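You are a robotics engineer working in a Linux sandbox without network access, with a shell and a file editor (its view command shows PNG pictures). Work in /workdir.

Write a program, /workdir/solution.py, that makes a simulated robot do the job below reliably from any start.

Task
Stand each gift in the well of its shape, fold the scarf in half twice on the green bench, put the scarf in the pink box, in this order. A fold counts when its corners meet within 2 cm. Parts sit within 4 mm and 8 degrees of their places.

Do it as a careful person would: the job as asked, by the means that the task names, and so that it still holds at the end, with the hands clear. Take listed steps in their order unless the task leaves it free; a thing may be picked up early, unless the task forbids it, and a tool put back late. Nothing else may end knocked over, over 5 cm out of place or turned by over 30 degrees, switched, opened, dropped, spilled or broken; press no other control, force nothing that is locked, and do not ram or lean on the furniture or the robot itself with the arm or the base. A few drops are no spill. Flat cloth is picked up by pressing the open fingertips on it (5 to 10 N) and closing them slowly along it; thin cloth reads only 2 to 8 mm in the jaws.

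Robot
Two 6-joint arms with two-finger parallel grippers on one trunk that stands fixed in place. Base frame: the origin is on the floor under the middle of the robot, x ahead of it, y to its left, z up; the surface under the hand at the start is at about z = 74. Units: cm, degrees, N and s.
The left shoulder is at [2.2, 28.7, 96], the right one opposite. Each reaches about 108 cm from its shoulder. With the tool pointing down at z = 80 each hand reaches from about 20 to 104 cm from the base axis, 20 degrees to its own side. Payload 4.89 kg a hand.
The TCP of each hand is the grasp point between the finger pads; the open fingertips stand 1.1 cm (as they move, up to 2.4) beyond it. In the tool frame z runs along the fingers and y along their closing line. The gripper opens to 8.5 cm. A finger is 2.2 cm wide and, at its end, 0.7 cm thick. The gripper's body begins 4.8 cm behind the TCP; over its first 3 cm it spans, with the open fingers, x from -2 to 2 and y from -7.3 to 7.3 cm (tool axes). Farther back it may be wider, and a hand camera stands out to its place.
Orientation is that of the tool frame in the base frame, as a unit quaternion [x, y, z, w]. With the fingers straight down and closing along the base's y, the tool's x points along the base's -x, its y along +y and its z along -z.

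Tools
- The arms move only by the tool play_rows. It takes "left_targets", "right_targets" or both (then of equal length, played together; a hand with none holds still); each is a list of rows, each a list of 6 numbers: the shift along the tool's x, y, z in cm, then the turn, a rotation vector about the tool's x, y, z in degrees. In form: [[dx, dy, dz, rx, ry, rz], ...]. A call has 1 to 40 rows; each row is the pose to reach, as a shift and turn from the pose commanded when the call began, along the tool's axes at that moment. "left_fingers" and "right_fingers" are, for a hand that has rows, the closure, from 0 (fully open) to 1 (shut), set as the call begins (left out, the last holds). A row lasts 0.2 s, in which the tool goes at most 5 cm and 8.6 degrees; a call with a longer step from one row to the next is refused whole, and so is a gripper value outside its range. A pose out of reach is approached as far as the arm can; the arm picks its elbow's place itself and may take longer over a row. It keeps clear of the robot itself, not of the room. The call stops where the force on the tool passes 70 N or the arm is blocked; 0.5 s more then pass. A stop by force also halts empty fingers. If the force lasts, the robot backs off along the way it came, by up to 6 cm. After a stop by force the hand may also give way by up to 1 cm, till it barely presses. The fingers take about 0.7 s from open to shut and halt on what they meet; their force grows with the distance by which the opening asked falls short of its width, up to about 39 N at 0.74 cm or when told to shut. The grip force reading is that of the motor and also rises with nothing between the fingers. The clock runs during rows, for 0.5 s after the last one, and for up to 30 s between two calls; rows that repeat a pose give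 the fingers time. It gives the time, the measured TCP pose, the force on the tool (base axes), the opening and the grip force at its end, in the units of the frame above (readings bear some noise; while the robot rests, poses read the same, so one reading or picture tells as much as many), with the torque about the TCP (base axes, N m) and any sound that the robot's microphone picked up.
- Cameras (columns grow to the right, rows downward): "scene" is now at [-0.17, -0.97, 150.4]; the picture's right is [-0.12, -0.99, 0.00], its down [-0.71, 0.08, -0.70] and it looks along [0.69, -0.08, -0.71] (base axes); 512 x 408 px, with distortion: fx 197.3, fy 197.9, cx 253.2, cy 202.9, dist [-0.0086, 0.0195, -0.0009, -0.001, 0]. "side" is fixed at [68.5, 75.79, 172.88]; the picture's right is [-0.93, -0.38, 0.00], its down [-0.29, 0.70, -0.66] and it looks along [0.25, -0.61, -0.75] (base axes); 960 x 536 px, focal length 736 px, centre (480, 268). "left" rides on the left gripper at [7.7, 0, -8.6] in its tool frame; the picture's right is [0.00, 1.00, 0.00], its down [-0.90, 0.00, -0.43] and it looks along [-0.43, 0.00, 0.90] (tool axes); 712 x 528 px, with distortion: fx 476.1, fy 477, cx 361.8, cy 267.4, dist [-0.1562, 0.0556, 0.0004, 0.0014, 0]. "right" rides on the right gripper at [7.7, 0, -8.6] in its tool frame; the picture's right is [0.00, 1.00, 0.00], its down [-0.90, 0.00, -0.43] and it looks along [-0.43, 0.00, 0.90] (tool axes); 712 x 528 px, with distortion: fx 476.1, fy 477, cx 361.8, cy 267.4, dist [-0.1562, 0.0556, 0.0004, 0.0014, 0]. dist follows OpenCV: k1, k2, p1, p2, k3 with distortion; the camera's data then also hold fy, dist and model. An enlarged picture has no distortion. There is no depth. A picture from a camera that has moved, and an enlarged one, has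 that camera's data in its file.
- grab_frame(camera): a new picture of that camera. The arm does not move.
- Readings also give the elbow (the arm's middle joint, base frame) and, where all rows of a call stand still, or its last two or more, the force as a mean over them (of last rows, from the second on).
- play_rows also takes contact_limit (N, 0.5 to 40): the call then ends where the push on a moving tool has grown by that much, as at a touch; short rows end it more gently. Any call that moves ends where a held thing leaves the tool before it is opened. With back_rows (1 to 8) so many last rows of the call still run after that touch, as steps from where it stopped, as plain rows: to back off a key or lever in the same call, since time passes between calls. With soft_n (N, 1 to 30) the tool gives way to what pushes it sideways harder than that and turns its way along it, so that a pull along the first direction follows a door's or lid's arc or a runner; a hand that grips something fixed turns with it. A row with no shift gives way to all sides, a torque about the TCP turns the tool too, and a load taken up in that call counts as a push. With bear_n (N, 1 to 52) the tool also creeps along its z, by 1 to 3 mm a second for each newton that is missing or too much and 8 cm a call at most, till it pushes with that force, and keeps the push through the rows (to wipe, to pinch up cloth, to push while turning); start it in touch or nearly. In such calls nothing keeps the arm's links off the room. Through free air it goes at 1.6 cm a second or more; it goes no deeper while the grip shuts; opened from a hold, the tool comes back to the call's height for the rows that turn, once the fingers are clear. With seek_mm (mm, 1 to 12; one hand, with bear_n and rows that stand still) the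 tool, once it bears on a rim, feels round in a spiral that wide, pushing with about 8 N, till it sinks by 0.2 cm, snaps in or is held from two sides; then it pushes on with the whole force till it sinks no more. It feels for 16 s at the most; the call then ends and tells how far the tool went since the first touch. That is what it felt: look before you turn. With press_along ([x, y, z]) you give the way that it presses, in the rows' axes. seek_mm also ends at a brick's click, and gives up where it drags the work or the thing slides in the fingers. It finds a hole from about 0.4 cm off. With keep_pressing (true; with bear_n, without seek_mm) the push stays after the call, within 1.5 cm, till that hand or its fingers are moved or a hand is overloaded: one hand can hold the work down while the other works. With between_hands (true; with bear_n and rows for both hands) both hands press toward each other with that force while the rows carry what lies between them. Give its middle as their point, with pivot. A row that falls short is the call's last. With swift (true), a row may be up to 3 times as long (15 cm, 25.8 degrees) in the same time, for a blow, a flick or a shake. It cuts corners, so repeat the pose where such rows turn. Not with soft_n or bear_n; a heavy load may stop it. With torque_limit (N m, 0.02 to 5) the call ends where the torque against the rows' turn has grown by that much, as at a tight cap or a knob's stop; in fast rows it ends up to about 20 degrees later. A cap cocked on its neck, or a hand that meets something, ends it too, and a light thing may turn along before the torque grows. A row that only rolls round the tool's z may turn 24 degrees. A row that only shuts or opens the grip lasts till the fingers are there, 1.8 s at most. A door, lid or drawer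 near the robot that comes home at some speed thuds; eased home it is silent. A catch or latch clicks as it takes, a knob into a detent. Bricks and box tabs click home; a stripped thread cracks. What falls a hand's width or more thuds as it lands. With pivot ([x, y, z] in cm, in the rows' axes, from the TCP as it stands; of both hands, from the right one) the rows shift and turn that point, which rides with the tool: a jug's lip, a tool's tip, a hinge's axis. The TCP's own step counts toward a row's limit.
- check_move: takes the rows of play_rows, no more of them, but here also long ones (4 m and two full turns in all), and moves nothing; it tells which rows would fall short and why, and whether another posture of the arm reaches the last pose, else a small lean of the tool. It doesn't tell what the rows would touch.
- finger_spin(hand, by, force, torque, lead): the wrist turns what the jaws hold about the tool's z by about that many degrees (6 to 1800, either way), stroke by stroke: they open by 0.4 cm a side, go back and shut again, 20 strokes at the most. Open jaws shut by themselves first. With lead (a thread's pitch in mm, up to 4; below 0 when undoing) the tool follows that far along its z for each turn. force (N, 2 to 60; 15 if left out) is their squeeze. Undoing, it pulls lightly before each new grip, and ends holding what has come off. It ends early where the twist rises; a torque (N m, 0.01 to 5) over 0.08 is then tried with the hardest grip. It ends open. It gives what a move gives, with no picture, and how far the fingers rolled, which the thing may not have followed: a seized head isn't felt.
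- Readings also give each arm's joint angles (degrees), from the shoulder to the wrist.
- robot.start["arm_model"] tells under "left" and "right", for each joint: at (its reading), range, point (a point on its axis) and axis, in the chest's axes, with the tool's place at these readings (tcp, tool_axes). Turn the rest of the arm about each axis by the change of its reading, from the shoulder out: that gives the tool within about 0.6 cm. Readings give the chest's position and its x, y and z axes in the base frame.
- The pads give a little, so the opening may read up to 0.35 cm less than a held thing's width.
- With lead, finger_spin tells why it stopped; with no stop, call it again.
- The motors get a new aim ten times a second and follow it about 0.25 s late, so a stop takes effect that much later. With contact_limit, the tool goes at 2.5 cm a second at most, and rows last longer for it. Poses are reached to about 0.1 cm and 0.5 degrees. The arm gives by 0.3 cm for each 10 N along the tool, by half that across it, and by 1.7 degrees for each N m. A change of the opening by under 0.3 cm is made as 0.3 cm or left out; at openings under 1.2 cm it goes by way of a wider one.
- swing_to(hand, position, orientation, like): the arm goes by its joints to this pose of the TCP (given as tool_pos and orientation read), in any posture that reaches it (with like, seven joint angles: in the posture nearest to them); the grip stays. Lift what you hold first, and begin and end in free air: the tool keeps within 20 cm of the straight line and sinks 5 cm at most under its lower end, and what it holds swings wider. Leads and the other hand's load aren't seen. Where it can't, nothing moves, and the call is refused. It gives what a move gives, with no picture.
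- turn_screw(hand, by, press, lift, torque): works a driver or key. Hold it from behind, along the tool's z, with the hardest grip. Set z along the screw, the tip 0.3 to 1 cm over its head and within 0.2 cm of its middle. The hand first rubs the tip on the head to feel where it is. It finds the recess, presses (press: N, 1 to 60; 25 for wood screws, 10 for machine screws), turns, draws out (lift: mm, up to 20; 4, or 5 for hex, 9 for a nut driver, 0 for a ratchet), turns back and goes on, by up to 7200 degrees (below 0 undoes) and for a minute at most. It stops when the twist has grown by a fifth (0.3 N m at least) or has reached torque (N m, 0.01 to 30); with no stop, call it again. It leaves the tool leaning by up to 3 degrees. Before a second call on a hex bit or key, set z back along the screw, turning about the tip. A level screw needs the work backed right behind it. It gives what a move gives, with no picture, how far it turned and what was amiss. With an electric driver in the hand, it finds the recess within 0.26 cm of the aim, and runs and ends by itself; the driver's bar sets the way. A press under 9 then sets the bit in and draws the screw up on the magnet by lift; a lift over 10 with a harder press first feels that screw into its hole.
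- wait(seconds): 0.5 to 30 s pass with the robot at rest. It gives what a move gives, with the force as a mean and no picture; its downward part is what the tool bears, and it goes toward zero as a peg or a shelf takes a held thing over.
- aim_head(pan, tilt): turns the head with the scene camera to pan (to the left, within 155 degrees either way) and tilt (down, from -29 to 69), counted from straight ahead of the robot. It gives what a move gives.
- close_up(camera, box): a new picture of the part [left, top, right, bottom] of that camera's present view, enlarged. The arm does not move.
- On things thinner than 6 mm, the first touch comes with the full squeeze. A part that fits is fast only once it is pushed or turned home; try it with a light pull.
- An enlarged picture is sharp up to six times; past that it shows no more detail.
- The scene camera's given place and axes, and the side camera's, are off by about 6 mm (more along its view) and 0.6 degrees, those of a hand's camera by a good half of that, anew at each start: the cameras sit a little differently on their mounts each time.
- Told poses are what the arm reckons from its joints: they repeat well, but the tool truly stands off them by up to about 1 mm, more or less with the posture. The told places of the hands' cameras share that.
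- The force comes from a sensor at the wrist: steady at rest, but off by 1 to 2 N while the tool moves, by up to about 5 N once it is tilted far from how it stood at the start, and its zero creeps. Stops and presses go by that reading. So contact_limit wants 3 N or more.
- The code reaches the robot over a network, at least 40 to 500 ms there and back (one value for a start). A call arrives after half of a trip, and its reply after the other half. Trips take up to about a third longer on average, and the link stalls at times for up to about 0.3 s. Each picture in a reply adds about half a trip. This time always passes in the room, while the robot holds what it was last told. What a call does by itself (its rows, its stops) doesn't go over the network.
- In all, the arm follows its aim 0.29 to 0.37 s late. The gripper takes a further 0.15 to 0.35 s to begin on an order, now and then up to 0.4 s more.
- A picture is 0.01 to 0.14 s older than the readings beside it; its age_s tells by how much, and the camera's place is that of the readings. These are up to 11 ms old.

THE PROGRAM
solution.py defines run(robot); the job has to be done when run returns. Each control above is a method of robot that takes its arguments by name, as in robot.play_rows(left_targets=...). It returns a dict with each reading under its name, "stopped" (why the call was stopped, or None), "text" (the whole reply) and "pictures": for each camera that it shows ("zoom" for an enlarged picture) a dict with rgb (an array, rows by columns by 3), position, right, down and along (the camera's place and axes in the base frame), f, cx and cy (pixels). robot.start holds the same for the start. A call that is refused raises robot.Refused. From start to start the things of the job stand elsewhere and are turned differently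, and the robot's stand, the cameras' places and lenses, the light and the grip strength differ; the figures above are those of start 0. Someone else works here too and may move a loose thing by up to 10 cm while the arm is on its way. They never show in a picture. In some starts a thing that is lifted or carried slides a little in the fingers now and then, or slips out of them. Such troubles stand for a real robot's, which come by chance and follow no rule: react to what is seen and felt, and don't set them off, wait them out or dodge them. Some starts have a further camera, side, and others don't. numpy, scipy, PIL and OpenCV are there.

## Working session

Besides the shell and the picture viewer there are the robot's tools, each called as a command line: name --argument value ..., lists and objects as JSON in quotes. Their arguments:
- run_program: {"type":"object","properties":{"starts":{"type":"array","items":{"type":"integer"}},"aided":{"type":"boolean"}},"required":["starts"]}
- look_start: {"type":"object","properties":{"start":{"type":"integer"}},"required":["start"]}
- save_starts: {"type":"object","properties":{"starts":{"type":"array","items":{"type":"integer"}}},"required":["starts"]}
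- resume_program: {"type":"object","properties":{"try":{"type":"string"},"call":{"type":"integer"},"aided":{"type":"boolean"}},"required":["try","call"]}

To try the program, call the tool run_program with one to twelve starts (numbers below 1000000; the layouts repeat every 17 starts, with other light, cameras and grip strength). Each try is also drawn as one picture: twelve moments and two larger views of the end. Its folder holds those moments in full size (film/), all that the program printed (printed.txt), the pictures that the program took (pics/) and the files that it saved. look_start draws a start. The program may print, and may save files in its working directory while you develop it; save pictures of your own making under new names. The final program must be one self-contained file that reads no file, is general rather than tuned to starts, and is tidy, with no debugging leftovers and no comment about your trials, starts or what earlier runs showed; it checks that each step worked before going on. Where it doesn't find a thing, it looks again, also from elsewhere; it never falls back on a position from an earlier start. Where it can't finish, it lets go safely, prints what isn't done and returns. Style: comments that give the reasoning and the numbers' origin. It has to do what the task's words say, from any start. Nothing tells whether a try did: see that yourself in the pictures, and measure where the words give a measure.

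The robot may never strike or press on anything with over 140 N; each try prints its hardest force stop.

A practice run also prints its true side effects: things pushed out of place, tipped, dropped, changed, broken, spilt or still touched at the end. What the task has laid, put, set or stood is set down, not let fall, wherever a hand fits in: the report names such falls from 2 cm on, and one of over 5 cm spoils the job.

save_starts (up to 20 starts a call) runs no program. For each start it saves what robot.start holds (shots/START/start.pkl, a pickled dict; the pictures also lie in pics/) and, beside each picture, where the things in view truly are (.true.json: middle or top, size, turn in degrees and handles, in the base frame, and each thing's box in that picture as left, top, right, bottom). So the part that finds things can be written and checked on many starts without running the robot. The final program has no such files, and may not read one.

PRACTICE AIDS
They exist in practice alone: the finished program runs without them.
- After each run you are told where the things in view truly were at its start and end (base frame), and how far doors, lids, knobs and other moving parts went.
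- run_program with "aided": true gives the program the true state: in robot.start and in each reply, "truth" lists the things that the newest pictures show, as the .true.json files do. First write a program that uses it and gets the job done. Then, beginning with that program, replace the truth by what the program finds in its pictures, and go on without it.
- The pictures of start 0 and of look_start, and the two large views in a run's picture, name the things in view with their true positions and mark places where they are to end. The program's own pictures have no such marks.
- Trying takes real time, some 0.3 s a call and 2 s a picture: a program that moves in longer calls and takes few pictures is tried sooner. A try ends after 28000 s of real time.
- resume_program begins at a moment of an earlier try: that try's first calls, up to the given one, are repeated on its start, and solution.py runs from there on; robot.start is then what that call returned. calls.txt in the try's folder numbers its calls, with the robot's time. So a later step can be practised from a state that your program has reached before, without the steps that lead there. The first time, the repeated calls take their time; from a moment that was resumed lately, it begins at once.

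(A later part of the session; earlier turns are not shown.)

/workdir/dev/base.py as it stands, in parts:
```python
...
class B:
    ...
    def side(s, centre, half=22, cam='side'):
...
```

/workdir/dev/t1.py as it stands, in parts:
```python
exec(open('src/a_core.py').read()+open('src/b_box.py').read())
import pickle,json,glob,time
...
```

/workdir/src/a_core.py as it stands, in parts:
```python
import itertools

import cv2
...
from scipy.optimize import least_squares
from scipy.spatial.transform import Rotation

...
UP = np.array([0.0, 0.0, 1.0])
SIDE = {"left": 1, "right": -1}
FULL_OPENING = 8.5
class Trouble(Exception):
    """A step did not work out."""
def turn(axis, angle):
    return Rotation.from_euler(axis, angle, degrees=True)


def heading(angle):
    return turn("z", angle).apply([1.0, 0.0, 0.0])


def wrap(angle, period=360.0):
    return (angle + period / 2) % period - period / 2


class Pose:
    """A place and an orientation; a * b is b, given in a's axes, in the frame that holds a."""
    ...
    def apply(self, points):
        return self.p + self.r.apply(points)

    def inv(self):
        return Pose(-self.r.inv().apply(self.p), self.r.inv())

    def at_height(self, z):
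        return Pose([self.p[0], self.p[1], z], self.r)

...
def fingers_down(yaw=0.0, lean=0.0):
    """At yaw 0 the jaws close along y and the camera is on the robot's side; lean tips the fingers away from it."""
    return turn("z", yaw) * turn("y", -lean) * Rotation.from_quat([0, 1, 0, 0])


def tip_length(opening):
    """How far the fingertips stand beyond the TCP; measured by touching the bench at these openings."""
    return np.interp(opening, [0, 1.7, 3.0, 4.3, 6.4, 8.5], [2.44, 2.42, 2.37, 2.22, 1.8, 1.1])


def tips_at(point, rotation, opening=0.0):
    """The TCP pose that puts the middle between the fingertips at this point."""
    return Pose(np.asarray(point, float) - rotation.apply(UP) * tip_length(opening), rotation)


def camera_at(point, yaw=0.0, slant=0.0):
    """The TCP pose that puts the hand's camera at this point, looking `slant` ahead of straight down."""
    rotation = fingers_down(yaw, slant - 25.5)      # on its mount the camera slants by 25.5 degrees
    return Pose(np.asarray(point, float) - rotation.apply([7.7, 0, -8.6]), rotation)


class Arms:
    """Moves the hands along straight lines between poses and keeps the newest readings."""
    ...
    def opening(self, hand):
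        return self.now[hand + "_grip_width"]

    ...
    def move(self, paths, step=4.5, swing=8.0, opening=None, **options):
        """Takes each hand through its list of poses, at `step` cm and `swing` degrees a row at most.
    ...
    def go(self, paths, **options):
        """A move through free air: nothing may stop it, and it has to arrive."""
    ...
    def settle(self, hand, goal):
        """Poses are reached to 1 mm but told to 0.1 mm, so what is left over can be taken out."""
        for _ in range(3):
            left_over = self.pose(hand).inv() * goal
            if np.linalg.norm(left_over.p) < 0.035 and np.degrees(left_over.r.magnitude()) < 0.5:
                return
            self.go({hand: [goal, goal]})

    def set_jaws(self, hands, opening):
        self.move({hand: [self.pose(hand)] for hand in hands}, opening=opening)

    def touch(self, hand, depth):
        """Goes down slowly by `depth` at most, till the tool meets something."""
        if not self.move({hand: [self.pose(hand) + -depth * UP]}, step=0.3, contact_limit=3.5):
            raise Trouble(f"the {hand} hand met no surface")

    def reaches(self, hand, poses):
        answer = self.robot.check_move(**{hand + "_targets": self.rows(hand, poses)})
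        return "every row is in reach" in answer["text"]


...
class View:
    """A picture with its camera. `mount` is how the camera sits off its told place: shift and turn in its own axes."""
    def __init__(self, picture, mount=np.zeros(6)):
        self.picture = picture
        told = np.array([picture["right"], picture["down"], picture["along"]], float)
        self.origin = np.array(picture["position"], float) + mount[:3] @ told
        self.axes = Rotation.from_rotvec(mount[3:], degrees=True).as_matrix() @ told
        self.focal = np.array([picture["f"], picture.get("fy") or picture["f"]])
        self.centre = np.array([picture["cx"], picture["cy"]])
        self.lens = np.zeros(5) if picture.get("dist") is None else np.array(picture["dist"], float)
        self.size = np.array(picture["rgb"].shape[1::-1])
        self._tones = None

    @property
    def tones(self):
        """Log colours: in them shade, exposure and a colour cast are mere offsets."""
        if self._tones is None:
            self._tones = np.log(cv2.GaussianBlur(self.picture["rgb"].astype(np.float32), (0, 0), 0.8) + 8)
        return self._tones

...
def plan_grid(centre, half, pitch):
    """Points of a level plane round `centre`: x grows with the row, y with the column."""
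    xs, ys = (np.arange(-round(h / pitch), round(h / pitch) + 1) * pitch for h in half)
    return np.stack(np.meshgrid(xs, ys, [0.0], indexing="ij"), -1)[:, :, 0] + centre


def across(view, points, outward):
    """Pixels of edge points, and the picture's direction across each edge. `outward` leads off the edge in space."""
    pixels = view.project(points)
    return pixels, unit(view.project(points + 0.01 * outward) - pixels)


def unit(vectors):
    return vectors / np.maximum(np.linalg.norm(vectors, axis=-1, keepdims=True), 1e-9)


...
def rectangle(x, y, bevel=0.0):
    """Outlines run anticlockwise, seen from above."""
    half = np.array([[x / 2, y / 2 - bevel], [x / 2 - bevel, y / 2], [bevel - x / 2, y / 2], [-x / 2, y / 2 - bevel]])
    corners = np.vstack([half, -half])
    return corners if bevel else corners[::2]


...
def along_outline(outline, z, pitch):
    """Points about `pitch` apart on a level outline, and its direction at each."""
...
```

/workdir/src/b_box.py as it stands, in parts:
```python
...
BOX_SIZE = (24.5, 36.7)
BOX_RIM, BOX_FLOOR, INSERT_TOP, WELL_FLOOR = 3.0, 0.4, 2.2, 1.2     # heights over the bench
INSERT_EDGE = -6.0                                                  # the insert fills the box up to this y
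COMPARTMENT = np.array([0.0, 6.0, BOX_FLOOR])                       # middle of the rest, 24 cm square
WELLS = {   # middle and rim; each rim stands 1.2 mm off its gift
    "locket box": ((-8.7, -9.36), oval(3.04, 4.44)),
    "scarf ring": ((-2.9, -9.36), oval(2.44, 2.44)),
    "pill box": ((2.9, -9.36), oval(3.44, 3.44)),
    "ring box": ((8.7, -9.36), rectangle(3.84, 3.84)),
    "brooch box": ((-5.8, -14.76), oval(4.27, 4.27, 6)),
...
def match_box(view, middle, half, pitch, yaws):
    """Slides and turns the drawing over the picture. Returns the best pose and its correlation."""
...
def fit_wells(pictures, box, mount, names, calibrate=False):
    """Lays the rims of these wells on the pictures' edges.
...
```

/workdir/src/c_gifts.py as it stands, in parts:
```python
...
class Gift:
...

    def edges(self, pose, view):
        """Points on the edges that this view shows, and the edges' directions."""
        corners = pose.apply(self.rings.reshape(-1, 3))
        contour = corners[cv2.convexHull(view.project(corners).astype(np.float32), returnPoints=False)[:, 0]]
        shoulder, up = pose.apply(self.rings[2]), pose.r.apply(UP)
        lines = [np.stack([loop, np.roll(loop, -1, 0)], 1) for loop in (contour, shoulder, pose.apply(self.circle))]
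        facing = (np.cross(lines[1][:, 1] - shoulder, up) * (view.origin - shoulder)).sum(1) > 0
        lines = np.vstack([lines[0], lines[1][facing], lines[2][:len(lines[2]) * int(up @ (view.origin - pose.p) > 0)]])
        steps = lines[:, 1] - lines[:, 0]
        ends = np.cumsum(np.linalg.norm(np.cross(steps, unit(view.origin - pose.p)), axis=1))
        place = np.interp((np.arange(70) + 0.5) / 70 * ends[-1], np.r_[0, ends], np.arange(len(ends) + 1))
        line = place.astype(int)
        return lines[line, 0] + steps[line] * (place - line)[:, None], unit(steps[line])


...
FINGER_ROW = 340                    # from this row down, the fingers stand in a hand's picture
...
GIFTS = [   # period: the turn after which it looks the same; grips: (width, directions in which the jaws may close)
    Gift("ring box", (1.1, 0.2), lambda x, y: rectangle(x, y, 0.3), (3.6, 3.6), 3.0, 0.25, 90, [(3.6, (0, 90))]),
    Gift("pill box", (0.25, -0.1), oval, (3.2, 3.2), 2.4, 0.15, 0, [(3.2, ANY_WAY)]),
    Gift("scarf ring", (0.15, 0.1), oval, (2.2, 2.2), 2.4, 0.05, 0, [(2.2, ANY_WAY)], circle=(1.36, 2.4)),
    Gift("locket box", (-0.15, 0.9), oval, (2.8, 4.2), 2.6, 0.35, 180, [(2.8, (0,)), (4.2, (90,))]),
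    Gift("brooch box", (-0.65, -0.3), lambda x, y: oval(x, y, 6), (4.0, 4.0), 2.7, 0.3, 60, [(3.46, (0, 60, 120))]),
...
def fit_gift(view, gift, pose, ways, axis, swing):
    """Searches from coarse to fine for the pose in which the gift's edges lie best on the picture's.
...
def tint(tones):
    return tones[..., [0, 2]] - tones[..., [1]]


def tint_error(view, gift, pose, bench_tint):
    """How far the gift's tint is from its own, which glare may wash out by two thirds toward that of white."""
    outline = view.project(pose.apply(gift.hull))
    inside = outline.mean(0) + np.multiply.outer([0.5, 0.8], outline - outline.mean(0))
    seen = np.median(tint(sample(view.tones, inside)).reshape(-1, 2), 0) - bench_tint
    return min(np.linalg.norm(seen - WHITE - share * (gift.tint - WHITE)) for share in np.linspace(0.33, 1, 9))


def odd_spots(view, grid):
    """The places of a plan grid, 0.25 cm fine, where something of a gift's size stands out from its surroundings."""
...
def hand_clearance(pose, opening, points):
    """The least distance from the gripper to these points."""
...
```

```bash
cd /workdir && python3 - <<'E'
s=open('src/a_core.py').read()
a=s.index('def across(view'); b=s.index('def unit(')
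s=s[:a]+s[b:]
s=s.replace('''        self._tones = None

''','''        self.told = Pose(picture["position"], Rotation.from_matrix(told.T))
        self._tones = None

''',1)
s=s.replace('import itertools\n','import copy\nimport itertools\n').replace('from scipy.spatial.transform','from scipy.spatial.distance import cdist\nfrom scipy.spatial.transform')
open('src/a_core.py','w').write(s)
s=open('src/c_gifts.py').read()
s=s.replace('''    def edges(self''','''    def in_well(self):
        """The part of it that shows over the insert."""
        part = copy.copy(self)
        part.rings = np.maximum(self.rings, [-np.inf, -np.inf, INSERT_TOP - WELL_FLOOR])
        return part

    def edges(self''')
open('src/c_gifts.py','w').write(s)
E
cat > src/d_station.py <<'E'


# ---------------------------------------------------------------- the bench

class Station:
    """The robot at its bench. All measuring is done with the right hand's camera, calibrated on the box."""

    def __init__(self, robot):
        self.robot, self.arms = robot, Arms(robot)
        self.camera_in_hand = self.arms.pose("right").inv() * View(robot.start["pictures"]["right"]).told
        self.mount = np.zeros(6)
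        self.level = 74.0           # the bench's height as told, until it has been touched
        self.box = None

    def look(self):
        return View(self.robot.grab_frame(camera="right")["pictures"]["right"], self.mount)

    def hand_in(self, view):
        """The right hand's pose at the moment of this picture."""
        return view.told * self.camera_in_hand.inv()

    def travel(self, hand, goal, opening=None):
        """Takes an empty hand there, over the tops of all things: the tallest stands 7.6 cm high, in its well."""
        here = self.arms.pose(hand)
        safe = self.level + 8.6 + tip_length(0)
        if here.p[2] < safe - 0.3:
            self.arms.go({hand: [here.at_height(safe)] * 2}, step=3)
        self.arms.go({hand: [goal.at_height(max(goal.p[2], safe))] + [goal] * 3}, opening=opening)

    def look_at(self, point, height, slant):
        """A picture with this point in its middle; where the arm is too short, from nearer and at more of a slant."""
        for slant in range(slant, 56, 8):
            pose = camera_at(point + height * np.array([-np.tan(np.radians(slant)), 0, 1]), 0, slant)
            if self.arms.reaches("right", [pose]):
                self.travel("right", pose, FULL_OPENING)
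                return self.look()
        raise Trouble(f"there is no view of {np.round(point)}")

    def park(self, hand):
        self.travel(hand, Pose([48, 48 * SIDE[hand], self.level + 28], fingers_down()), FULL_OPENING)

    def spot_box(self):
        """Finds the box to about 2 cm with the head's camera, and looks round if it is not in the first picture."""
        picture = self.robot.start["pictures"]["scene"]
        for pan in (0, -30, 30, None):
            box, match = match_box(View(picture), [85, 0, self.level], (45, 60), 1.0, range(0, 360, 8))
            if match > 0.5:
                return box
            if pan is not None:
                self.park("left")
                self.park("right")
                self.robot.aim_head(pan=pan, tilt=45)
                picture = self.robot.grab_frame(camera="scene")["pictures"]["scene"]
        raise Trouble("the pink box was not found")

    def sight_box(self, near):
        """Finds the box to a few millimetres with the hand's camera. Returns it and the picture."""
        for height, reach in ((36, 12), (44, 20)):
            view = self.look_at(near.apply([-3, -6, 0]), height, 8)
            box, match = match_box(view, near.p, (reach, reach), 0.4, near.yaw + np.arange(-24, 25, 2))
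            if match > 0.45:
                return box, view
        raise Trouble("the hand's camera does not show the pink box")

    def survey(self):
        """Feels for the bench's height, then fits the box and the camera's mount to views of the wells from three sides."""
        box = self.spot_box()
        self.park("left")
        box, view = self.sight_box(box)
        self.travel("right", tips_at(box.apply(COMPARTMENT + [-5, 0, 1.5]), fingers_down(), FULL_OPENING))
        self.arms.touch("right", 3.5)
        self.level = self.arms.pose("right").p[2] - tip_length(FULL_OPENING) - BOX_FLOOR
        box, pictures = box.at_height(self.level), [view.picture]
        for yaw, place in ((90, [-1, -15.5, 15]), (0, [-5, -12, 15]), (-90, [-4, -8.5, 15])):
            self.travel("right", Pose(box.apply(place), fingers_down(yaw)))
            pictures.append(self.look().picture)
        self.box, self.mount, found = fit_wells(pictures, box, self.mount, list(WELLS), calibrate=True)
        note("cal", self.box.p, self.box.yaw, self.mount, found, self.level)
        if found < 0.5:
            raise Trouble("the wells were not made out")

    def bench_tint(self, view):
        """The bench's tint in this picture: the commonest one among the greenish."""
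        tints = tint(view.tones[:FINGER_ROW:4, ::4]).reshape(-1, 2)
        green = tints[tints.sum(1) <= np.percentile(tints.sum(1), 30)]
        return np.median(green, 0)
E
cat > src/e_place.py <<'E'


# ---------------------------------------------------------------- step 1: the gifts go into their wells

HAND = "right"
LEVEL_WAYS = np.array([[1.0, 0, 0], [0, 1.0, 0]])
SURE = 0.42         # edge support; from near, a gift gets 0.5 or more and any other gift's shape under 0.4
LOOKOUTS = [(-13, 8), (-8, -30), (-17, -12), (6, -34), (-10, 34), (4, 0), (-10, -55), (18, -20), (14, 30)]  # box's frame


class GiftPlacer:
    def __init__(self, station):
        self.station, self.arms = station, station.arms
        self.loose = {}             # gift: where it was last seen
        self.seated = []

    def well(self, gift):
        return self.station.box * Pose([*WELLS[gift.name][0], WELL_FLOOR])

    def surface_under(self, point):
        """The height of what a gift would stand on here; None on the box's walls."""
        local = self.station.box.inv().apply(point)
        beyond_wall = (np.abs(local[:2]) - np.array(BOX_SIZE) / 2).max()
        if abs(beyond_wall) < 0.9:
            return None
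        return self.station.level + (0 if beyond_wall > 0 else INSERT_TOP if local[1] < INSERT_EDGE else BOX_FLOOR)

    def obstacles(self, but):
        """Points on the box's rim and on the other gifts."""
        box = self.station.box
        points = [box.apply(along_outline(rectangle(*np.subtract(BOX_SIZE, wall)), BOX_RIM, 0.5)[0]) for wall in (0, 0.5)]
        stands = {**self.loose, **{gift: self.well(gift) for gift in self.seated}}
        return np.vstack(points + [pose.apply(gift.hull) for gift, pose in stands.items() if gift is not but])

    # ---- finding

    def sightings(self, view, around):
        """Tries each gift that is still out at each odd spot of the picture: (score, gift, pose)."""
        bench_tint = self.station.bench_tint(view)
        for spot in odd_spots(view, plan_grid(around + 2 * UP, (22, 32), 0.25)):
            level = self.surface_under(spot)
            if level is None or any(np.linalg.norm((self.well(gift).p - spot)[:2]) < 3 for gift in self.seated):
                continue
            for gift in GIFTS:
                if gift not in self.seated:
                    pose, support = fit_gift(view, gift, Pose(spot).at_height(level), 1.5 * LEVEL_WAYS, UP, gift.period / 2)
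                    score = support - 0.5 * max(0, tint_error(view, gift, pose, bench_tint) - 0.1)
                    if score > SURE and self.surface_under(pose.p) == level:
                        yield score, gift, pose

    def search(self, last_seen):
        """Looks where the missing gifts were last, then all over the bench, till each is found."""
        places = [pose.at_height(self.station.level).p for pose in last_seen]
        places += [self.station.box.apply([x, y, 0]) for x, y in LOOKOUTS]
        known, found = dict(self.loose), []
        for place in places:
            if len(self.loose) + len(self.seated) == len(GIFTS):
                return
            try:
                found += self.sightings(self.station.look_at(place + [4, 0, 0], 36, 20), place)
            except Trouble:
                continue
            self.loose = dict(known)
            for score, gift, pose in sorted(found, key=lambda sighting: -sighting[0]):
                if gift not in self.loose and all(np.linalg.norm(pose.p - other.p) > 2.5 for other in self.loose.values()):
                    self.loose[gift] = pose
                    note("  found", gift.name, pose.p, round(score, 2), err(gift, pose))

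    # ---- planning

    def grip_poses(self, gift, stand, width, ways, lean, spare, obstacles):
        """The hand's poses round a gift that stands there, roomiest first: (room, pose)."""
        tips = stand.p + (gift.grip_height + 1.1 * np.sin(np.radians(lean))) * UP       # a finger is 2.2 cm wide
        poses = [tips_at(tips, fingers_down(wrap(stand.yaw + way - 90, 180), lean), width) for way in ways]
        rated = [(min(hand_clearance(pose, width + spare, obstacles), 0.8), pose) for pose in poses]
        return sorted(rated, key=lambda entry: abs(wrap(entry[1].yaw - 180)) / 1000 - entry[0])

    def grips(self, gift):
        """The ways to take a gift to its well, best first: (merit, width, pose at the bench, pose at the well)."""
        obstacles, options = self.obstacles(gift), []
        for rank, (width, ways) in enumerate(gift.grips):
            for lean in (0, 16):        # leaning, the hand reaches 4 cm farther
                room, pick = self.grip_poses(gift, self.loose[gift], width, ways, lean, 1.4, obstacles)[0]
                for room_there, put in self.grip_poses(gift, self.well(gift), width, ways, lean, 0.8, obstacles)[:3]:
                    options.append((min(room, room_there + 0.3, 0.6) - 0.35 * rank - 0.005 * lean, width, pick, put))
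        return sorted(options, key=lambda option: -option[0])

    def best_grip(self, gift):
        for _, width, pick, put in self.grips(gift):
            if self.arms.reaches(HAND, [put + [2, 0, 6]]) and self.arms.reaches(HAND, [pick + [1, 0, 6]]):
                return width, pick, put
        raise Trouble(f"the {gift.name} or its well is out of reach")

    def route(self, gift, start, goal):
        """The foot's way from start to goal: as low as things allow, so that a gift that slips has not far to fall."""
        box, level = self.station.box, self.station.level
        lid = box.apply(plan_grid(BOX_RIM * UP, np.array(BOX_SIZE) / 2 - 1, 2.0).reshape(-1, 3))
        obstacles = np.vstack([self.obstacles(gift), lid])
        shares = np.linspace(0, 1, max(3, int(np.linalg.norm(goal - start) / 1.2)))[:, None]
        routes = []
        for bulge in (0, 3, -3, 6, -6, 10, -10):
            way = start + shares * (goal - start) + bulge * np.sin(np.pi * shares) * unit(np.cross(goal - start, UP))
            # The gift and the fingers round it take up 3.8 cm to each side; 1.3 cm leaves room for a slide in the jaws.
            over = obstacles[:, 2] + 1.3 - np.maximum(cdist(way[:, :2], obstacles[:, :2]) - 3.8, 0)
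            way[:, 2] = np.maximum(over.max(1), level + 1.5)
            if way[:, 0].min() > min(start[0], goal[0]) - 0.5:          # never out toward the bench's edge
                routes.append((way[:, 2].mean() + way[:, 2].max() + 0.05 * abs(bulge), way))
        return min(routes, key=lambda route: route[0])[1]

    # ---- handling

    def approach(self, gift):
        """Hovers over the gift and makes sure of its place. Returns the grip."""
        for _ in range(3):
            width, pick, put = self.best_grip(gift)
            self.station.travel(HAND, pick.at_height(self.station.level + 10), width + 1.4)
            view, was = self.station.look(), self.loose.pop(gift)
            pose, support = fit_gift(view, gift, was, 1.5 * LEVEL_WAYS, UP, gift.period / 2)
            note("  hover", gift.name, round(support, 2), pose.p - was.p, err(gift, pose))
            if support < SURE:
                raise Trouble(f"the {gift.name} is not where it was seen")
            self.loose[gift] = pose
            if np.linalg.norm(pose.p - was.p) < 0.8:
                break
        return self.best_grip(gift)

    def pick_up(self, gift, width, pick):
        """Grips the gift. Returns its pose in the hand, as the camera sees it."""
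        self.arms.go({HAND: [pick.at_height(self.arms.pose(HAND).p[2])] * 2}, opening=width + 1.4)
        stand = self.loose.pop(gift)
        if self.arms.move({HAND: [pick]}, step=1, contact_limit=6):
            raise Trouble(f"the fingers met something on their way round the {gift.name}")
        self.arms.settle(HAND, pick)
        self.arms.set_jaws([HAND], width - 1.2)         # 0.74 cm short of its width gives the full grip
        view = self.station.look()
        hand = self.station.hand_in(view)
        pose, support = fit_gift(view, gift, stand, 0.8 * LEVEL_WAYS, UP, 10 if gift.period else 0)
        held = hand.inv() * pose
        note("  grip", self.arms.opening(HAND), round(support, 2), held.p, err(gift, pose))
        if not -0.4 < self.arms.opening(HAND) - width < 0.25:
            raise Trouble(f"the jaws do not read the width of the {gift.name}")
        held.p[1] = 0.0         # the jaws centre it better than the camera can tell
        return held

    def carry(self, gift, held, put):
        """Takes the gift to over the place where it stands when the hand is at `put`."""
        here = self.arms.pose(HAND)
        way = self.route(gift, (here * held).p, (put * held).p)
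        twist = (put.r * here.r.inv()).as_rotvec()
        poses = []
        for point, share in zip(way, np.linspace(0, 1, len(way))):
            rotation = Rotation.from_rotvec(twist * share) * here.r
            poses.append(Pose(point - rotation.apply(held.p), rotation))
        self.arms.go({HAND: poses[:1] * 3 + poses + poses[-1:] * 2}, step=2)

    def slid(self, gift, held):
        """The gift's pose in the hand now; one that slides does so downward, as its weight pulls it."""
        view = self.station.look()
        hand = self.station.hand_in(view)
        pose, support = fit_gift(view, gift, hand * held + -0.6 * UP, [0.9 * UP], UP, 0)
        drop = (hand * held).p[2] - pose.p[2]
        note("  slid", round(drop, 2), round(support, 2), err(gift, pose))
        return hand.inv() * pose if drop > 0.2 else held

    def lower_into(self, put):
        """Lowers the gift; if it lands on the rim, 1 cm high, tries again a little to each side. Tells if it went in."""
        ahead, aside = heading(put.yaw), heading(put.yaw + 90)
        for x, y in ((0, 0), (0.13, 0), (-0.13, 0), (0, 0.12), (0, -0.12), (0.28, 0), (-0.28, 0), (0.45, 0), (-0.45, 0)):
            aim = put + (x * ahead + y * aside)
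            above = aim + 1.5 * UP
            self.arms.go({HAND: [self.arms.pose(HAND).at_height(above.p[2]), above, above]}, step=1)
            self.arms.settle(HAND, above)
            stopped = self.arms.move({HAND: [aim + -0.5 * UP]}, step=0.2, contact_limit=4)
            note("  in", x, y, bool(stopped), self.arms.pose(HAND).p - put.p, self.arms.now["right_wrist_force"])
            if self.arms.pose(HAND).p[2] < put.p[2] + 0.5:
                return True
        return False

    def let_go(self):
        """Opens the jaws a little and draws them straight up."""
        self.arms.set_jaws([HAND], min(self.arms.opening(HAND) + 0.8, FULL_OPENING))
        here = self.arms.pose(HAND)
        top = here.at_height(max(here.p[2], self.station.level + 10.5))
        self.arms.move({HAND: [here + 1.5 * UP, top, top, top]}, step=2)

    def sits_in_well(self, view, gift):
        """On the rim it would stand 1 cm higher, which the slanting camera sees as a shift of half that."""
        well = self.well(gift)
        pose, support = fit_gift(view, gift.in_well(), well, LEVEL_WAYS, UP, 20 if gift.period else 0)
        note("  sits", gift.name, round(support, 2), pose.p - well.p, round(pose.yaw - well.yaw, 1), err(gift, pose))
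        return support > SURE - 0.05 and np.linalg.norm(pose.p - well.p) < 0.35

    def place(self, gift):
        width, pick, put = self.approach(gift)
        note(gift.name, "t", self.arms.now["clock"], width, round(wrap(pick.yaw - 180)), round(wrap(put.yaw - 180)))
        held = self.pick_up(gift, width, pick)
        well, yaw = self.well(gift), (put * held).yaw
        well = Pose(well.p, turn("z", yaw - (wrap(yaw - well.yaw, gift.period) if gift.period else 0)))
        self.carry(gift, held, well * held.inv())
        held = self.slid(gift, held)
        if not self.lower_into(well * held.inv()):
            note("  NOT IN")
        self.let_go()
        if not self.sits_in_well(self.station.look(), gift):
            raise Trouble(f"the {gift.name} does not sit in its well")
        self.seated.append(gift)

    def run(self):
        last_seen = []
        for _ in range(len(GIFTS) + 8):
            self.search(last_seen)
            if not self.loose:
                break
            # The list's order puts the tall ones last; one that is hemmed in waits till its neighbours are gone.
            gift = max(filter(self.loose.get, GIFTS), key=lambda gift: min(self.grips(gift)[0][0], 0.4))
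            try:
                self.place(gift)
            except Trouble as trouble:
                note("TROUBLE", trouble)
                last_seen = [self.arms.pose(HAND)]
                self.loose.pop(gift, None)
                self.let_go()
        note("END", self.arms.now["clock"], [gift.name for gift in GIFTS if gift not in self.seated])
E
cat > dev/hook.py <<'E'


# ======================= development only
import pickle as _pk, builtins as _b
_log=open('log.txt','w')
def note(*a): _b.print(*a,file=_log,flush=True)
np.set_printoptions(precision=2,suppress=True,linewidth=200)
REC=None
def err(gift,pose):
    t=REC.truth.get(gift.name)
    if not t: return ''
    e=pose.apply([0,0,gift.height/2])-t['centre']
    return 'err %s tilt %s%s'%(e,t.get('tilt'),'' if gift.name in REC.seen else ' (old)')
class Rec:
    def __init__(s,robot):
        global REC; REC=s
        s.r=robot; s.start=robot.start; s.Refused=robot.Refused; s.n=0; s.truth={t['name']:t for t in robot.start.get('truth',[]) if 'top' not in t}; s.seen={}; s.last=robot.start; s.k=0; s.job=None
    def __getattr__(s,name):
        f=getattr(s.r,name)
        def g(**kw):
            rep=f(**kw); s.n+=1
            if 'right_tool_pos' in rep and name!='check_move':
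                s.last=rep
                if rep['stopped'] and 'as much as was asked' not in rep['stopped']: note('   STOP call',s.n,rep['clock'],rep['stopped'])
                x=[l for l in rep['text'].split('\n') if 'sound' in l or 'hear' in l or 'thud' in l]
                if x: note('   SOUND',s.n,x)
            if rep.get('pictures'):
                s.seen={t['name']:t for t in rep.get('truth',[]) if 'top' not in t}
                for n,t in s.seen.items():
                    o=s.truth.get(n)
                    if o and 'centre' in t and np.linalg.norm(np.subtract(o['centre'],t['centre']))>.6 and n!='scarf' and t.get('foot_top_z',[99])[0]<74.1: note('   MOVED',n,o['centre'],t['centre'],t.get('tilt'),'call',s.n,'pic',s.k)
                s.truth.update(s.seen)
                p=dict(list(rep['pictures'].values())[0]); p['rgb']=cv2.imencode('.png',p['rgb'][...,::-1])[1]
                import sys; fr=sys._getframe(1); chain=[]
                while fr and len(chain)<6: chain.append(fr.f_code.co_name); fr=fr.f_back
                j=s.job; b=getattr(j,'box',None)
                _pk.dump({'pic':p,'truth':rep.get('truth'),'call':s.n,'tag':' '.join(c for c in chain if c not in('look','look_at','run')),'last':{k:v for k,v in s.last.items() if k not in('pictures','truth','arm_model')},
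                          'mount':getattr(j,'mount',None),'bench':getattr(j,'level',None),'box':b and (b.p,b.yaw)},open('p%03d.pkl'%s.k,'wb')); s.k+=1
            return rep
        return g
E
cat > dev/g2.py <<'E'
def run(robot):
    R=Rec(robot); S=Station(R); R.job=S; S.survey(); GiftPlacer(S).run()
E
cat src/a_core.py src/b_box.py src/c_gifts.py src/d_station.py src/e_place.py dev/hook.py dev/g2.py > solution.py; python3 -c "import ast;ast.parse(open('solution.py').read())"
```

```text
(no output)
```

run_program --starts '[3,15]' --aided true

```text
start 3: the program ran to its end; ended at 255 s after 192 calls; force stops 0; side effects: none; picture: runs/021_start3/film.png
truly, at the start (base frame, cm): ring box middle [68.6, -27.8, 75.5], turned -161.0 degrees; scent bottle middle [68.8, -18.6, 76.2], turned 99.0 degrees; pill box middle [66.8, -12.3, 75.2], turned 74.0 degrees; lipstick case middle [89.1, -63.3, 77.2], turned -77.0 degrees; scarf ring middle [81.7, -55.9, 75.2], turned 116.0 degrees; brooch box middle [76.6, -67.1, 75.4], turned 72.0 degrees; locket box middle [67.1, -51.1, 75.3], turned -157.0 degrees; scarf middle [91.5, 10.9, 74.1], its own corners [[71.7, 26.4, 74.0], [75.4, -8.6, 74.0], [111.3, -4.9, 74.0], [107.5, 30.4, 74.0]], 100% lying open; green bench top [97.7, -27.5, 74.0], turned -90.0 degrees; pink box top [89.0, -27.5, 74.4], turned -90.0 degrees
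truly, at the end (base frame, cm): ring box middle [97.7, -42.8, 76.7], turned -180.0 degrees; scent bottle middle [94.8, -48.2, 77.3], turned 87.0 degrees; pill box middle [91.8, -42.8, 76.4], turned 74.0 degrees; lipstick case middle [89.0, -48.2, 78.4], turned -90.0 degrees; scarf ring middle [86.1, -42.7, 76.4], turned 112.0 degrees; brooch box middle [83.2, -48.2, 76.5], turned -30.0 degrees; locket box middle [80.3, -42.8, 76.5], turned 89.0 degrees; scarf middle [91.5, 10.9, 74.1], its own corners [[71.7, 26.4, 74.0], [75.4, -8.6, 74.0], [111.3, -4.9, 74.0], [107.5, 30.4, 74.0]], 100% lying open; green bench top [97.7, -27.5, 74.0], turned -90.0 degrees; pink box top [89.0, -27.5, 74.4], turned -90.0 degrees; pink box middle [89.0, -33.5, 75.5], turned -90.0 degrees; sealed silk carton middle [122.5, -36.0, 79.5], turned -92.0 degrees; sealed novelty carton middle [123.0, -62.1, 81.0], turned -85.0 degrees; folded teal t-shirt middle [83.6, 52.9, 79.2], turned -91.0 degrees; folded teal t-shirt middle [84.4, 52.3, 77.1], turned -89.0 degrees
truly, parts that move: ink pad lid turns from 0 (shut) to 175 (open) degrees: -0 at the start, -0 to -0 on the way, -0 at the end

start 15: the program ran to its end; ended at 288 s after 196 calls; force stops 0; side effects: none; picture: runs/021_start15/film.png
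truly, at the start (base frame, cm): ring box middle [65.9, -25.6, 75.5], turned -100.0 degrees; scent bottle middle [67.2, -41.6, 76.2], turned -25.0 degrees; pill box middle [65.1, -19.4, 75.2], turned 89.0 degrees; lipstick case middle [62.1, -62.8, 77.2], turned -160.0 degrees; scarf ring middle [60.2, -24.2, 75.2], turned -157.0 degrees; brooch box middle [71.2, -62.4, 75.4], turned -141.0 degrees; locket box middle [65.0, -32.8, 75.3], turned 157.0 degrees; scarf middle [81.3, 4.7, 74.1], its own corners [[59.6, 17.4, 74.0], [68.0, -16.8, 74.0], [103.0, -8.2, 74.0], [94.5, 26.2, 74.0]], 100% lying open; green bench top [92.8, -32.5, 74.0], turned -90.0 degrees; pink box top [84.0, -32.5, 74.4], turned -90.0 degrees
truly, at the end (base frame, cm): ring box middle [92.7, -47.8, 76.7], turned -90.0 degrees; scent bottle middle [89.7, -53.3, 77.3], turned -89.0 degrees; pill box middle [86.8, -47.8, 76.4], turned 89.0 degrees; lipstick case middle [83.9, -53.2, 78.4], turned 179.0 degrees; scarf ring middle [81.0, -47.8, 76.4], turned -158.0 degrees; brooch box middle [78.2, -53.1, 76.5], turned 151.0 degrees; locket box middle [75.3, -47.9, 76.5], turned 89.0 degrees; scarf middle [81.3, 4.7, 74.1], its own corners [[59.6, 17.4, 74.0], [68.0, -16.8, 74.0], [103.0, -8.2, 74.0], [94.5, 26.2, 74.0]], 100% lying open; green bench top [92.8, -32.5, 74.0], turned -90.0 degrees; pink box top [84.0, -32.5, 74.4], turned -90.0 degrees; pink box middle [84.0, -38.5, 75.5], turned -90.0 degrees; sealed silk carton middle [117.5, -41.0, 79.5], turned -92.0 degrees; sealed novelty carton middle [118.0, -67.0, 81.0], turned -85.0 degrees; folded teal t-shirt middle [78.6, 48.0, 79.2], turned -91.0 degrees; folded teal t-shirt middle [79.3, 47.4, 77.1], turned -89.0 degrees; folded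 teal t-shirt middle [79.2, 47.7, 75.0], turned -89.0 degrees
truly, parts that move: ink pad lid turns from 0 (shut) to 175 (open) degrees: -0 at the start, -0 to -0 on the way, -0 at the end
```

```bash
cd /workdir && cat runs/021_start3/log.txt; grep -v "^  \(hover\|grip\|slid\)" runs/021_start15/log.txt
```

```text
cal [ 88.97 -33.4   73.91] 0.06854802413069142 [ 0.08  0.26  0.04  0.24 -0.07  0.11] 0.9777542372881356 73.91
  found pill box [ 66.82 -12.22  73.91] 0.65 err [ 0.02  0.08 -0.09] tilt 0
  found ring box [ 68.51 -27.7   73.91] 0.64 err [-0.09  0.1  -0.09] tilt 0
  found scent bottle [ 68.77 -18.54  73.91] 0.56 err [-0.03  0.06 -0.14] tilt 0
  found scarf ring [ 81.65 -55.78  73.91] 0.66 err [-0.05  0.12 -0.09] tilt 0
  found pill box [ 66.82 -12.22  73.91] 0.65 err [ 0.02  0.08 -0.09] tilt 0
  found ring box [ 68.51 -27.7   73.91] 0.64 err [-0.09  0.1  -0.09] tilt 0
  found lipstick case [ 89.15 -63.13  73.91] 0.64 err [ 0.05  0.17 -0.09] tilt 0
  found scent bottle [ 68.77 -18.54  73.91] 0.56 err [-0.03  0.06 -0.14] tilt 0
  found brooch box [ 76.58 -67.05  73.91] 0.54 err [-0.02  0.05 -0.14] tilt 0
  found scarf ring [ 81.65 -55.78  73.91] 0.66 err [-0.05  0.12 -0.09] tilt 0
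  found pill box [ 66.82 -12.22  73.91] 0.65 err [ 0.02  0.08 -0.09] tilt 0
  found ring box [ 68.51 -27.7   73.91] 0.64 err [-0.09  0.1  -0.09] tilt 0
  found lipstick case [ 89.15 -63.13  73.91] 0.64 err [ 0.05  0.17 -0.09] tilt 0
  found locket box [ 67.05 -51.06  73.91] 0.61 err [-0.05  0.04 -0.09] tilt 0
  found brooch box [ 76.58 -67.11  73.91] 0.6 err [-0.02 -0.01 -0.14] tilt 0
  found scent bottle [ 68.77 -18.54  73.91] 0.56 err [-0.03  0.06 -0.14] tilt 0
  hover ring box 0.6 [ 0.02 -0.05  0.  ] err [-0.08  0.05 -0.09] tilt 0
ring box t 46.7 3.6 19 0
  grip 3.6 0.46 [0.5  0.05 3.75] err [ 0.02  0.01 -0.09] tilt 0
  slid -0.1 0.34 err [-0.    0.   -0.02] tilt 0
  in 0 0 True [ 0.06 -0.02 -0.02] [0.7, 1.0, 1.3]
  sits ring box 0.63 [-0.03  0.06  0.  ] 0.0 err [-0.05  0.11 -0.09] tilt 0
  hover pill box 0.61 [ 0.02 -0.03  0.  ] err [ 0.04  0.05 -0.09] tilt 0
pill box t 78.6 3.2 0 0
  grip 3.19 0.57 [-0.07  0.08  3.5 ] err [ 0.02  0.1  -0.09] tilt 0
  slid -0.05 0.43 err [-0.01  0.01 -0.1 ] tilt 0
  in 0 0 True [-0.03 -0.02 -0.02] [0.3, -0.1, 0.2]
  sits pill box 0.61 [-0.17  0.08  0.  ] 0.0 err [-0.1   0.12 -0.09] tilt 0
  hover scarf ring 0.64 [-0.03 -0.02  0.  ] err [-0.08  0.1  -0.09] tilt 0
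scarf ring t 110.7 2.2 0 0
  grip 2.08 0.52 [-0.01  0.11  3.7 ] err [-0.06  0.14 -0.09] tilt 0
  slid -0.1 0.4 err [-0.05 -0.06  0.  ] tilt 0
  in 0 0 True [-0.02  0.02 -0.03] [-0.3, 0.6, 1.6]
  sits scarf ring 0.52 [-0.1   0.06  0.  ] 0.0 err [-0.12 -0.   -0.09] tilt 0
  hover locket box 0.63 [-0.02  0.03  0.  ] err [-0.07  0.07 -0.09] tilt 0
locket box t 137.2 2.8 24 -90
  grip 2.79 0.58 [-0.1   0.08  3.5 ] err [ 0.01  0.08 -0.09] tilt 0
  slid 0.02 0.37 err [-0.03  0.09 -0.06] tilt 0
  in 0 0 True [ 0.07  0.   -0.01] [0.7, 0.1, 1.3]
  sits locket box 0.67 [0.05 0.16 0.  ] 0.0 err [ 0.02  0.18 -0.09] tilt 0
  hover brooch box 0.68 [-0.02  0.07  0.  ] err [-0.04  0.06 -0.14] tilt 0
brooch box t 169.1 3.46 13 -90
  grip 3.47 0.63 [0.01 0.06 3.51] err [ 0.01  0.03 -0.14] tilt 0
  slid -0.02 0.45 err [-0.07  0.09 -0.11] tilt 0
  in 0 0 True [-0.05 -0.04  0.03] [0.0, 0.1, 1.2]
  sits brooch box 0.68 [-0.03  0.13  0.  ] 0.0 err [-0.05  0.16 -0.04] tilt 0
  hover scent bottle 0.69 [0.05 0.03 0.  ] err [ 0.02  0.1  -0.14] tilt 0
scent bottle t 198.2 1.8 -80 -90
  grip 1.8 0.51 [-0.1   0.13  3.62] err [ 0.03  0.19 -0.14] tilt 0
  slid 0.02 0.29 err [-0.11  0.13 -0.16] tilt 0
  in 0 0 True [ 0.04 -0.04 -0.02] [0.2, 0.7, 1.3]
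  sits scent bottle 0.58 [0.05 0.08 0.  ] -4.4 err [ 0.03  0.12 -0.04] tilt 0
  hover lipstick case 0.69 [-0.03 -0.05  0.  ] err [ 0.02  0.12 -0.09] tilt 0
lipstick case t 231.9 2.1 12 0
  grip 2.11 0.57 [0.03 0.13 5.64] err [ 0.    0.13 -0.09] tilt 0
  slid -0.42 0.35 err [0.03 0.03 0.33] tilt 0
  in 0 0 True [0.02 0.05 0.02] [0.5, -0.1, 0.7]
  sits lipstick case 0.64 [-0.02  0.08  0.  ] -1.1 err [-0.03  0.11 -0.09] tilt 0
END 255.2 []
cal [ 83.91 -38.42  73.96] 0.005064208690724262 [-0.37  0.1   0.29 -0.23 -0.57 -0.13] 0.9841101694915254 73.96
  found pill box [ 65.06 -19.34  73.96] 0.64 err [-0.04  0.06 -0.04] tilt 0
  found scent bottle [ 67.1  -41.52  73.96] 0.64 err [-0.1   0.08 -0.09] tilt 0
  found scarf ring [ 60.06 -23.97  73.96] 0.63 err [-0.14  0.23 -0.04] tilt 0
  found locket box [ 65.   -32.84  73.96] 0.63 err [-0.   -0.04 -0.04] tilt 0
  found ring box [ 65.78 -25.85  73.96] 0.59 err [-0.12 -0.25 -0.04] tilt 0
  found pill box [ 65.06 -19.34  73.96] 0.64 err [-0.04  0.06 -0.04] tilt 0
  found scent bottle [ 67.1  -41.52  73.96] 0.64 err [-0.1   0.08 -0.09] tilt 0
  found scarf ring [ 60.06 -23.97  73.96] 0.63 err [-0.14  0.23 -0.04] tilt 0
  found locket box [ 65.   -32.84  73.96] 0.63 err [-0.   -0.04 -0.04] tilt 0
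  found ring box [ 65.78 -25.85  73.96] 0.59 err [-0.12 -0.25 -0.04] tilt 0
  found brooch box [ 71.1  -62.27  73.96] 0.59 err [-0.1   0.13 -0.09] tilt 0
  found lipstick case [ 61.92 -62.74  73.96] 0.44 err [-0.18  0.06 -0.04] tilt 0
ring box t 45.5 3.6 -10 0
  in 0 0 True [-0.02 -0.04  0.01] [0.3, 0.1, 0.6]
  sits ring box 0.62 [-0.11 -0.22  0.  ] 0.0 err [-0.2  -0.2  -0.04] tilt 0
pill box t 78.5 3.2 0 0
  in 0 0 True [-0.05 -0.02  0.02] [-0.6, 0.0, 0.7]
  sits pill box 0.59 [-0.21 -0.03  0.  ] 0.0 err [-0.19 -0.01 -0.04] tilt 0
scarf ring t 113.1 2.2 0 0
  in 0 0 True [-0.03  0.02 -0.  ] [0.0, -0.3, 0.4]
  sits scarf ring 0.52 [-0.1   0.02  0.  ] 0.0 err [-0.08  0.04 -0.04] tilt 0
locket box t 144.4 2.8 -21 -90
  in 0 0 True [ 0.04 -0.04 -0.02] [0.3, -0.2, 0.8]
  sits locket box 0.61 [0.03 0.13 0.  ] -3.3 err [-0.05  0.25 -0.04] tilt 0
brooch box t 173.2 3.46 -20 -90
  in 0 0 True [ 0.02  0.05 -0.01] [0.6, 0.8, 0.9]
  sits brooch box 0.71 [-0.06  0.11  0.  ] 0.0 err [-0.15  0.03  0.01] tilt 0
scent bottle t 202.4 1.8 -26 -90
  in 0 0 True [ 0.03 -0.    0.01] [0.1, 0.0, 0.5]
  sits scent bottle 0.56 [-0.1  -0.05  0.  ] 2.2 err [-0.08  0.07  0.01] tilt 0
lipstick case t 237.2 2.1 20 0
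   STOP call 167 252.5 stopped in row 24 (right hand): the held thing left the tool; the commanded pose is now the measured one
TROUBLE a move was stopped: stopped in row 24 (right hand): the held thing left the tool; the commanded pose is now the measured one
   MOVED lipstick case [62.1, -62.8, 77.2] [81.0, -62.5, 77.2] 0 call 173 pic 32
  found lipstick case [ 80.91 -62.48  73.96] 0.57 err [-0.09  0.02 -0.04] tilt 0
lipstick case t 262.2 2.1 6 0
  in 0 0 True [ 0.01 -0.02 -0.02] [0.4, -0.6, 0.3]
  sits lipstick case 0.67 [-0.06  0.03  0.  ] 0.0 err [-0.05  0.05 -0.04] tilt 0
END 287.1 []
```

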